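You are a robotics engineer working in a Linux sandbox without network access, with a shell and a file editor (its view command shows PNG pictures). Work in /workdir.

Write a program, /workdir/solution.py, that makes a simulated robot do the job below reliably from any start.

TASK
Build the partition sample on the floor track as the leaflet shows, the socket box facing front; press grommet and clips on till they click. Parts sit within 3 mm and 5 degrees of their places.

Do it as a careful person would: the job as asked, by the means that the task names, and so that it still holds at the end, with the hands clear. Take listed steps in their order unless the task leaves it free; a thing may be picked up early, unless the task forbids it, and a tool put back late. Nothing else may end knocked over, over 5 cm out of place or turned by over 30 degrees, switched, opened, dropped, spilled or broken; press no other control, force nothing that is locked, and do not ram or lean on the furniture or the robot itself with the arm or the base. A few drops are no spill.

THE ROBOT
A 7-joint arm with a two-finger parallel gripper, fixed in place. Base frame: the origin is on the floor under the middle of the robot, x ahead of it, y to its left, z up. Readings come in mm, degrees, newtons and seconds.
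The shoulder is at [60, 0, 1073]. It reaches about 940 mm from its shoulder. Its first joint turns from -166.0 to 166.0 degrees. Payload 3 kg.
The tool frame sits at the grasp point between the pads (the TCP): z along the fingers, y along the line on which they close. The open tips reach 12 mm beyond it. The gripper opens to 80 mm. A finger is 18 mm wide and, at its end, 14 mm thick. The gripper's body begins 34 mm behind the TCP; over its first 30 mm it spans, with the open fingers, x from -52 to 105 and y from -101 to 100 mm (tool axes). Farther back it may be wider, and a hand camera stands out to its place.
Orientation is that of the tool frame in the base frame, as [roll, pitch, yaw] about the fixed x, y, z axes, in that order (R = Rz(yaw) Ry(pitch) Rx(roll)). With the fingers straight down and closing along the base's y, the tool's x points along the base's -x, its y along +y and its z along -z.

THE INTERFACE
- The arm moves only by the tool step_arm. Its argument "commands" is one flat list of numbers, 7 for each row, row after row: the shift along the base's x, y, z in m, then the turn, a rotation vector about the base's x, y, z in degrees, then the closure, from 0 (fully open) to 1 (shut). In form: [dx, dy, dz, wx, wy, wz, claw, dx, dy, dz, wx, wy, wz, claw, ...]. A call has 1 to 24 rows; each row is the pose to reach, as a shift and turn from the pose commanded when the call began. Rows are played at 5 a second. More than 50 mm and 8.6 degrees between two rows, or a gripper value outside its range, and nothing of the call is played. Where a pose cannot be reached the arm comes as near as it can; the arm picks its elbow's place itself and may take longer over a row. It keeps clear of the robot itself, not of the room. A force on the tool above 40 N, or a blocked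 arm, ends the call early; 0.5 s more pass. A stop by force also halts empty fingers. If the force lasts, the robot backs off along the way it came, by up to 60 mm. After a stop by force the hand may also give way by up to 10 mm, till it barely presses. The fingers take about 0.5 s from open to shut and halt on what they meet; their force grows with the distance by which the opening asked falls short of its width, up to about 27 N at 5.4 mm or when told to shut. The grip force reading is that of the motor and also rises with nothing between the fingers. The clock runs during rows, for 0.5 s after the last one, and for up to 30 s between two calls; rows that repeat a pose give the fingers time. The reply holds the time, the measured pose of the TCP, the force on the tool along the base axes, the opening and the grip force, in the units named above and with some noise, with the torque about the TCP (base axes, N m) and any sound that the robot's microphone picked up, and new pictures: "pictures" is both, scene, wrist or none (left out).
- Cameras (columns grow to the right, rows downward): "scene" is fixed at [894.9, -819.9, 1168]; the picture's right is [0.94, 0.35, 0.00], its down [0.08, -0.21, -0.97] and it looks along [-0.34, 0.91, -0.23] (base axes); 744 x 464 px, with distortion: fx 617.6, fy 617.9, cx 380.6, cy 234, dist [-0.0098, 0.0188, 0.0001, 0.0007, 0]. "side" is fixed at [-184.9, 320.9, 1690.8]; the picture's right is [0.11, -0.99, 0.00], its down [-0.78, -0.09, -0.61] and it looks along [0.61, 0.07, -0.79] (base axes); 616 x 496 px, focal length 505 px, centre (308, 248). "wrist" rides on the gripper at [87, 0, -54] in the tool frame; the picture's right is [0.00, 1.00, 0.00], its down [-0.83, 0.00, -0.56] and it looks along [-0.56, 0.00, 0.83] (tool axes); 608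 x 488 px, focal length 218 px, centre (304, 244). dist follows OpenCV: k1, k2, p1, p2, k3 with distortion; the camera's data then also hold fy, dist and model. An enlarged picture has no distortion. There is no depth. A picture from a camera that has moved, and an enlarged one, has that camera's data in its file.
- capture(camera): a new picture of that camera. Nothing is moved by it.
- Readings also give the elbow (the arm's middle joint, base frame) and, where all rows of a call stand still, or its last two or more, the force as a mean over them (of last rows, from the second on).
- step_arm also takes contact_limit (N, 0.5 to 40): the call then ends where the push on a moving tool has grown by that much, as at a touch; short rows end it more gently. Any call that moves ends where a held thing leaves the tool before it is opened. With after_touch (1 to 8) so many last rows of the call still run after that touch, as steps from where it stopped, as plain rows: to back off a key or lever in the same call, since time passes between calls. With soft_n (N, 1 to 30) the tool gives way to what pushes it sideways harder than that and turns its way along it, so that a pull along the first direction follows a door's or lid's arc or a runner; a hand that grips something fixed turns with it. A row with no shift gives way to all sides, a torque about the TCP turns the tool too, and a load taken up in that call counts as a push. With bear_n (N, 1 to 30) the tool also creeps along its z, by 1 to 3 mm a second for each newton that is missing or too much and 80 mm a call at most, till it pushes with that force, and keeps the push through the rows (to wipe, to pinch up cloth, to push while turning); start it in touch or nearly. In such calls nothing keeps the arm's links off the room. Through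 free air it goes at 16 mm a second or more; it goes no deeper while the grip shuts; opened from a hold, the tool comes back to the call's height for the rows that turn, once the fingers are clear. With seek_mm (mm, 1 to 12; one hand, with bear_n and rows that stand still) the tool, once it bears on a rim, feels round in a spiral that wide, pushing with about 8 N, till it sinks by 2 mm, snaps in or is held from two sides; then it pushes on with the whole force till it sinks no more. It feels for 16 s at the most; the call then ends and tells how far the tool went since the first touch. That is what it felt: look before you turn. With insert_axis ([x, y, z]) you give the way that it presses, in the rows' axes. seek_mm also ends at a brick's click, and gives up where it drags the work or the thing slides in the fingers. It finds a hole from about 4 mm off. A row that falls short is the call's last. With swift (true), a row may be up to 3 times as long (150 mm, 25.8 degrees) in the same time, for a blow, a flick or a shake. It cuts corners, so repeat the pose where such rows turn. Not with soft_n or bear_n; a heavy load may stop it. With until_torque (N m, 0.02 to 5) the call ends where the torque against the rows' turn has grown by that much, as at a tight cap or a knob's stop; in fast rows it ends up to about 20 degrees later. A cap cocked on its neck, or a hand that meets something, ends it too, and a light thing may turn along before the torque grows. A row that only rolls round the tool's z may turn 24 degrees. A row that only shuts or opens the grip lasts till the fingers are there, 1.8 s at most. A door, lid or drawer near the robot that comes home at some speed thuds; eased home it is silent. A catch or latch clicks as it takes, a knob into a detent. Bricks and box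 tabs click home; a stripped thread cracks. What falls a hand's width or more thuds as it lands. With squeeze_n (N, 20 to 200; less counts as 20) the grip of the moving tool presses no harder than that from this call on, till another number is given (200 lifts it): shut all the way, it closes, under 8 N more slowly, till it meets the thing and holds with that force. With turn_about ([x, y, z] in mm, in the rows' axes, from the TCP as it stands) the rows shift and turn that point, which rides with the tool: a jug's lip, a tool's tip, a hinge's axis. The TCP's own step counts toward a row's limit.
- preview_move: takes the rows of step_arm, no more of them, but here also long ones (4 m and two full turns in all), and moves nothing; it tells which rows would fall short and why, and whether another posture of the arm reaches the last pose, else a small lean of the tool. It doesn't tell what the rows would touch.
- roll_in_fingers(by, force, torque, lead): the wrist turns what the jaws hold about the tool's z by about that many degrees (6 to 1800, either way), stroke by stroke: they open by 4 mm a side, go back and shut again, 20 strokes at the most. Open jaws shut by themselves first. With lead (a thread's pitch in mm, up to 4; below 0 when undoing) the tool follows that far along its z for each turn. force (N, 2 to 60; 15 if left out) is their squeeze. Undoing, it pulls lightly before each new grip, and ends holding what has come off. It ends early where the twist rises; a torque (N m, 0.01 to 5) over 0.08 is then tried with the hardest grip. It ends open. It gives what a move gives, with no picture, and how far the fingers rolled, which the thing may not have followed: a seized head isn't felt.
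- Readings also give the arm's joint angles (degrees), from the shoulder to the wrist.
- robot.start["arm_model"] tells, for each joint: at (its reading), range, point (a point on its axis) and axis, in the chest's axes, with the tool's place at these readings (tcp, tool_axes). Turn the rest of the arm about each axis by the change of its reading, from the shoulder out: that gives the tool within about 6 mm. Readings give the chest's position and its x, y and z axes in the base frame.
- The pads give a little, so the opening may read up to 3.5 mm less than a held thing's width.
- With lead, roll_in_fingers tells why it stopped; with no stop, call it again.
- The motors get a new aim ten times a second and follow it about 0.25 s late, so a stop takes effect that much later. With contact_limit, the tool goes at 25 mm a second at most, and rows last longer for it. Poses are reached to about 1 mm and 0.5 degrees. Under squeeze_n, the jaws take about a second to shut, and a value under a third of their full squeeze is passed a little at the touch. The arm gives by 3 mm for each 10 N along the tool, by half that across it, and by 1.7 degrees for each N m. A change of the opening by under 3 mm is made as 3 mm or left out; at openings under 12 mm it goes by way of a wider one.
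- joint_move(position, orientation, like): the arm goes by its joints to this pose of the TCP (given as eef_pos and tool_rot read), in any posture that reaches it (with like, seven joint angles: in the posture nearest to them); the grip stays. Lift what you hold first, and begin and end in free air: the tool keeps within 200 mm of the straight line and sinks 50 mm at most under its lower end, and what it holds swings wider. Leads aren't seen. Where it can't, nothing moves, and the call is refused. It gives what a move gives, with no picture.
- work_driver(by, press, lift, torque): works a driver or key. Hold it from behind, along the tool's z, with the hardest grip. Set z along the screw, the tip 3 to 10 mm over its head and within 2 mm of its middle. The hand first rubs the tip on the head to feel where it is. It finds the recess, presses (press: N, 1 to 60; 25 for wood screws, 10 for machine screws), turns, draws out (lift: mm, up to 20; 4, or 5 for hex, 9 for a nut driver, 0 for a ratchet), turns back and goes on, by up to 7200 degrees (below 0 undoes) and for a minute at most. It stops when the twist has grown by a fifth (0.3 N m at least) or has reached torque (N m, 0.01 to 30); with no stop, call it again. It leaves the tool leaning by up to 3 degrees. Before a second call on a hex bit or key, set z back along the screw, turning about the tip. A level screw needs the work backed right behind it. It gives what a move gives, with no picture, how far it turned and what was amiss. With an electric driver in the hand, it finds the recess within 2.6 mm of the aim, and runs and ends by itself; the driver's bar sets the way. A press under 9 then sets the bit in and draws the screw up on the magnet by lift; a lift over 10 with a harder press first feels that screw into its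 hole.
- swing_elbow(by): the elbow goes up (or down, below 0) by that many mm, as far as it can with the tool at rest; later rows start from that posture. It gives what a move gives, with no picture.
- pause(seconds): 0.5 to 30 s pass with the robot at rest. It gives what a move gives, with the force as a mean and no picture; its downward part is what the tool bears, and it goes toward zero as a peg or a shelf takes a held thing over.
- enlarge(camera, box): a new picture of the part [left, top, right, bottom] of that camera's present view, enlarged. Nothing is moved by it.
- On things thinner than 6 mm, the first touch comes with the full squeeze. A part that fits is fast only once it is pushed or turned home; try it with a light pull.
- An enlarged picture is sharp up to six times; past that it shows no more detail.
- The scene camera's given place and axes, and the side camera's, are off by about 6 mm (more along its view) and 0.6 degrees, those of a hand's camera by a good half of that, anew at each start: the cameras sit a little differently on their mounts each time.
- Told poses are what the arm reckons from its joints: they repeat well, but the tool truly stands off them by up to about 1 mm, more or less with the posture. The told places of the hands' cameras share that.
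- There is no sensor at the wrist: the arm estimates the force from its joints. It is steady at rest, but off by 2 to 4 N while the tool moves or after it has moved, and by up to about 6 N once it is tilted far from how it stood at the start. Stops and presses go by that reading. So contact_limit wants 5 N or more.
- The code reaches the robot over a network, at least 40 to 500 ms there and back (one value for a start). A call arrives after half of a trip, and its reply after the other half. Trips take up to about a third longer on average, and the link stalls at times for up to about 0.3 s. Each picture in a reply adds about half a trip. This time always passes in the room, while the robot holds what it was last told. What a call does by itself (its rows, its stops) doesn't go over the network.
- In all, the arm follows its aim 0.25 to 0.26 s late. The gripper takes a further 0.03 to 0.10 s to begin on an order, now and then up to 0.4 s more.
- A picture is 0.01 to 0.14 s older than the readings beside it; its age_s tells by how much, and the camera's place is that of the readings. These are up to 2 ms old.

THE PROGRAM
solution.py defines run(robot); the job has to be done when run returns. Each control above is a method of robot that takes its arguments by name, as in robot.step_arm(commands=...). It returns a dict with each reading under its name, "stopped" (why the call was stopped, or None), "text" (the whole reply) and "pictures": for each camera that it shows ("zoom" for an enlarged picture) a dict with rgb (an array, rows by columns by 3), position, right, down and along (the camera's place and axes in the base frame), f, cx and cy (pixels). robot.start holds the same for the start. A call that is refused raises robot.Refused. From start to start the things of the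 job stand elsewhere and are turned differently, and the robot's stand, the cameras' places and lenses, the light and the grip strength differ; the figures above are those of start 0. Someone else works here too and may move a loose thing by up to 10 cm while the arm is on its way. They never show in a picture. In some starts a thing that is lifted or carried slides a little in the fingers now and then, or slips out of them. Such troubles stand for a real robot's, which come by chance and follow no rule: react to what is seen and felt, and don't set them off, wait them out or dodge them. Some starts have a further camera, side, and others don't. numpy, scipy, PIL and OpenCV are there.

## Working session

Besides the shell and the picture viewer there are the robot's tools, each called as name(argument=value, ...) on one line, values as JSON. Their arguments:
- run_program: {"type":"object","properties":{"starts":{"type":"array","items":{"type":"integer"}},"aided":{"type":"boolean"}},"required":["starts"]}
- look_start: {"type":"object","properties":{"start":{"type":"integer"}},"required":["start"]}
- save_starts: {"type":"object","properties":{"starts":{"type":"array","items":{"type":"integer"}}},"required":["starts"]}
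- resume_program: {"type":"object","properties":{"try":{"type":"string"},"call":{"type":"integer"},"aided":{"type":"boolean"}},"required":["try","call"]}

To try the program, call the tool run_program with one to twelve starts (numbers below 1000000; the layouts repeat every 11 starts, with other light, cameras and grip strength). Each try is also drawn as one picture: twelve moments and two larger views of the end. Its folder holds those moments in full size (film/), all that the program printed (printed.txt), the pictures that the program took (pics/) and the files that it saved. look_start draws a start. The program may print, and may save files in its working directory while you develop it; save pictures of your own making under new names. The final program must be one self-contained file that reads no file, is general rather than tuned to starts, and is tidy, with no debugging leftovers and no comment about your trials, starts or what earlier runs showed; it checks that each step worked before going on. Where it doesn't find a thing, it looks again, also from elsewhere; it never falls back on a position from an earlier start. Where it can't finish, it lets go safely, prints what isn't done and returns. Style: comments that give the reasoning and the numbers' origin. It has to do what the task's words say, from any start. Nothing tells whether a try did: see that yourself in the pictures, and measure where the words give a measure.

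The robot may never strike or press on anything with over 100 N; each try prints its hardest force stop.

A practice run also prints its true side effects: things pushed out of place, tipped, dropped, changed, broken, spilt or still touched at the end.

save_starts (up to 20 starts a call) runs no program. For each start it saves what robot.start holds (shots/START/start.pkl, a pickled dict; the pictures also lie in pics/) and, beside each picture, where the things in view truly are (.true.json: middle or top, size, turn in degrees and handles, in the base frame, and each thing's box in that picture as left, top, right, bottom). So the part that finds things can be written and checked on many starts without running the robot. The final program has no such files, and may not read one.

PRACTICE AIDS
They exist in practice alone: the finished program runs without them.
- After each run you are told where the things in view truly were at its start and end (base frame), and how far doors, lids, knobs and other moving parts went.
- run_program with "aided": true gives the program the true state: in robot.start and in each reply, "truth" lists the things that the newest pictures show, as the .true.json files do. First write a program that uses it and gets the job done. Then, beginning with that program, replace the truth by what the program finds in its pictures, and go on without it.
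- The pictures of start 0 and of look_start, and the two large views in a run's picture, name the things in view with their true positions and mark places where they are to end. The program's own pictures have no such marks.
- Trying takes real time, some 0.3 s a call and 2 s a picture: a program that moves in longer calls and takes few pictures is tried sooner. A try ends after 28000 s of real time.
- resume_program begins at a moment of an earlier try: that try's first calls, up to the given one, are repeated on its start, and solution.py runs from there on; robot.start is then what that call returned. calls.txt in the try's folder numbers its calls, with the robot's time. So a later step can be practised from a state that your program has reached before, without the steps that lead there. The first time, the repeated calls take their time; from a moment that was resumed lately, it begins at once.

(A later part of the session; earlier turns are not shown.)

View /workdir/runs/053_start122/film.png

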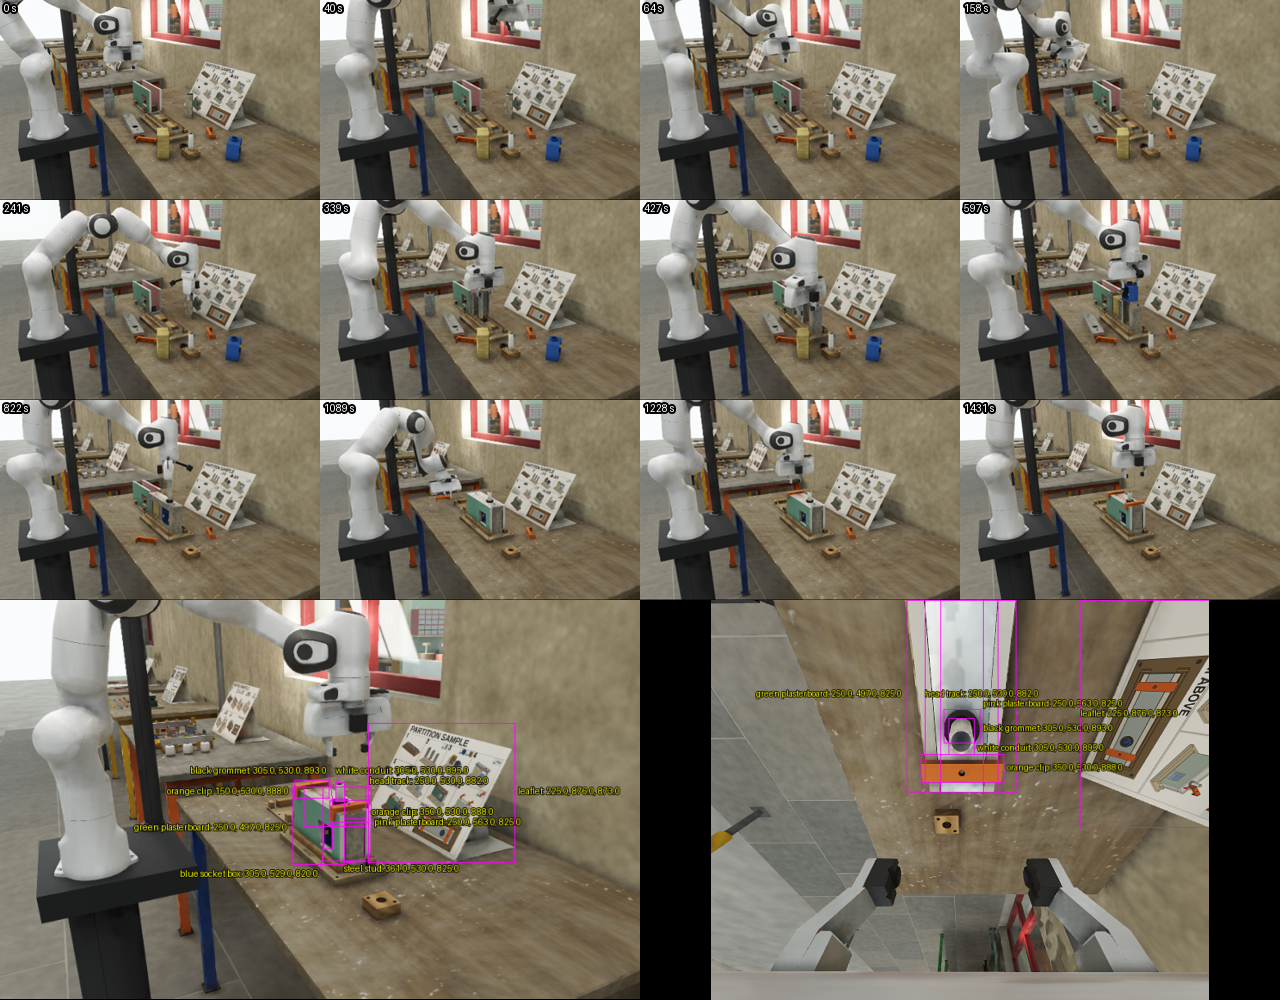

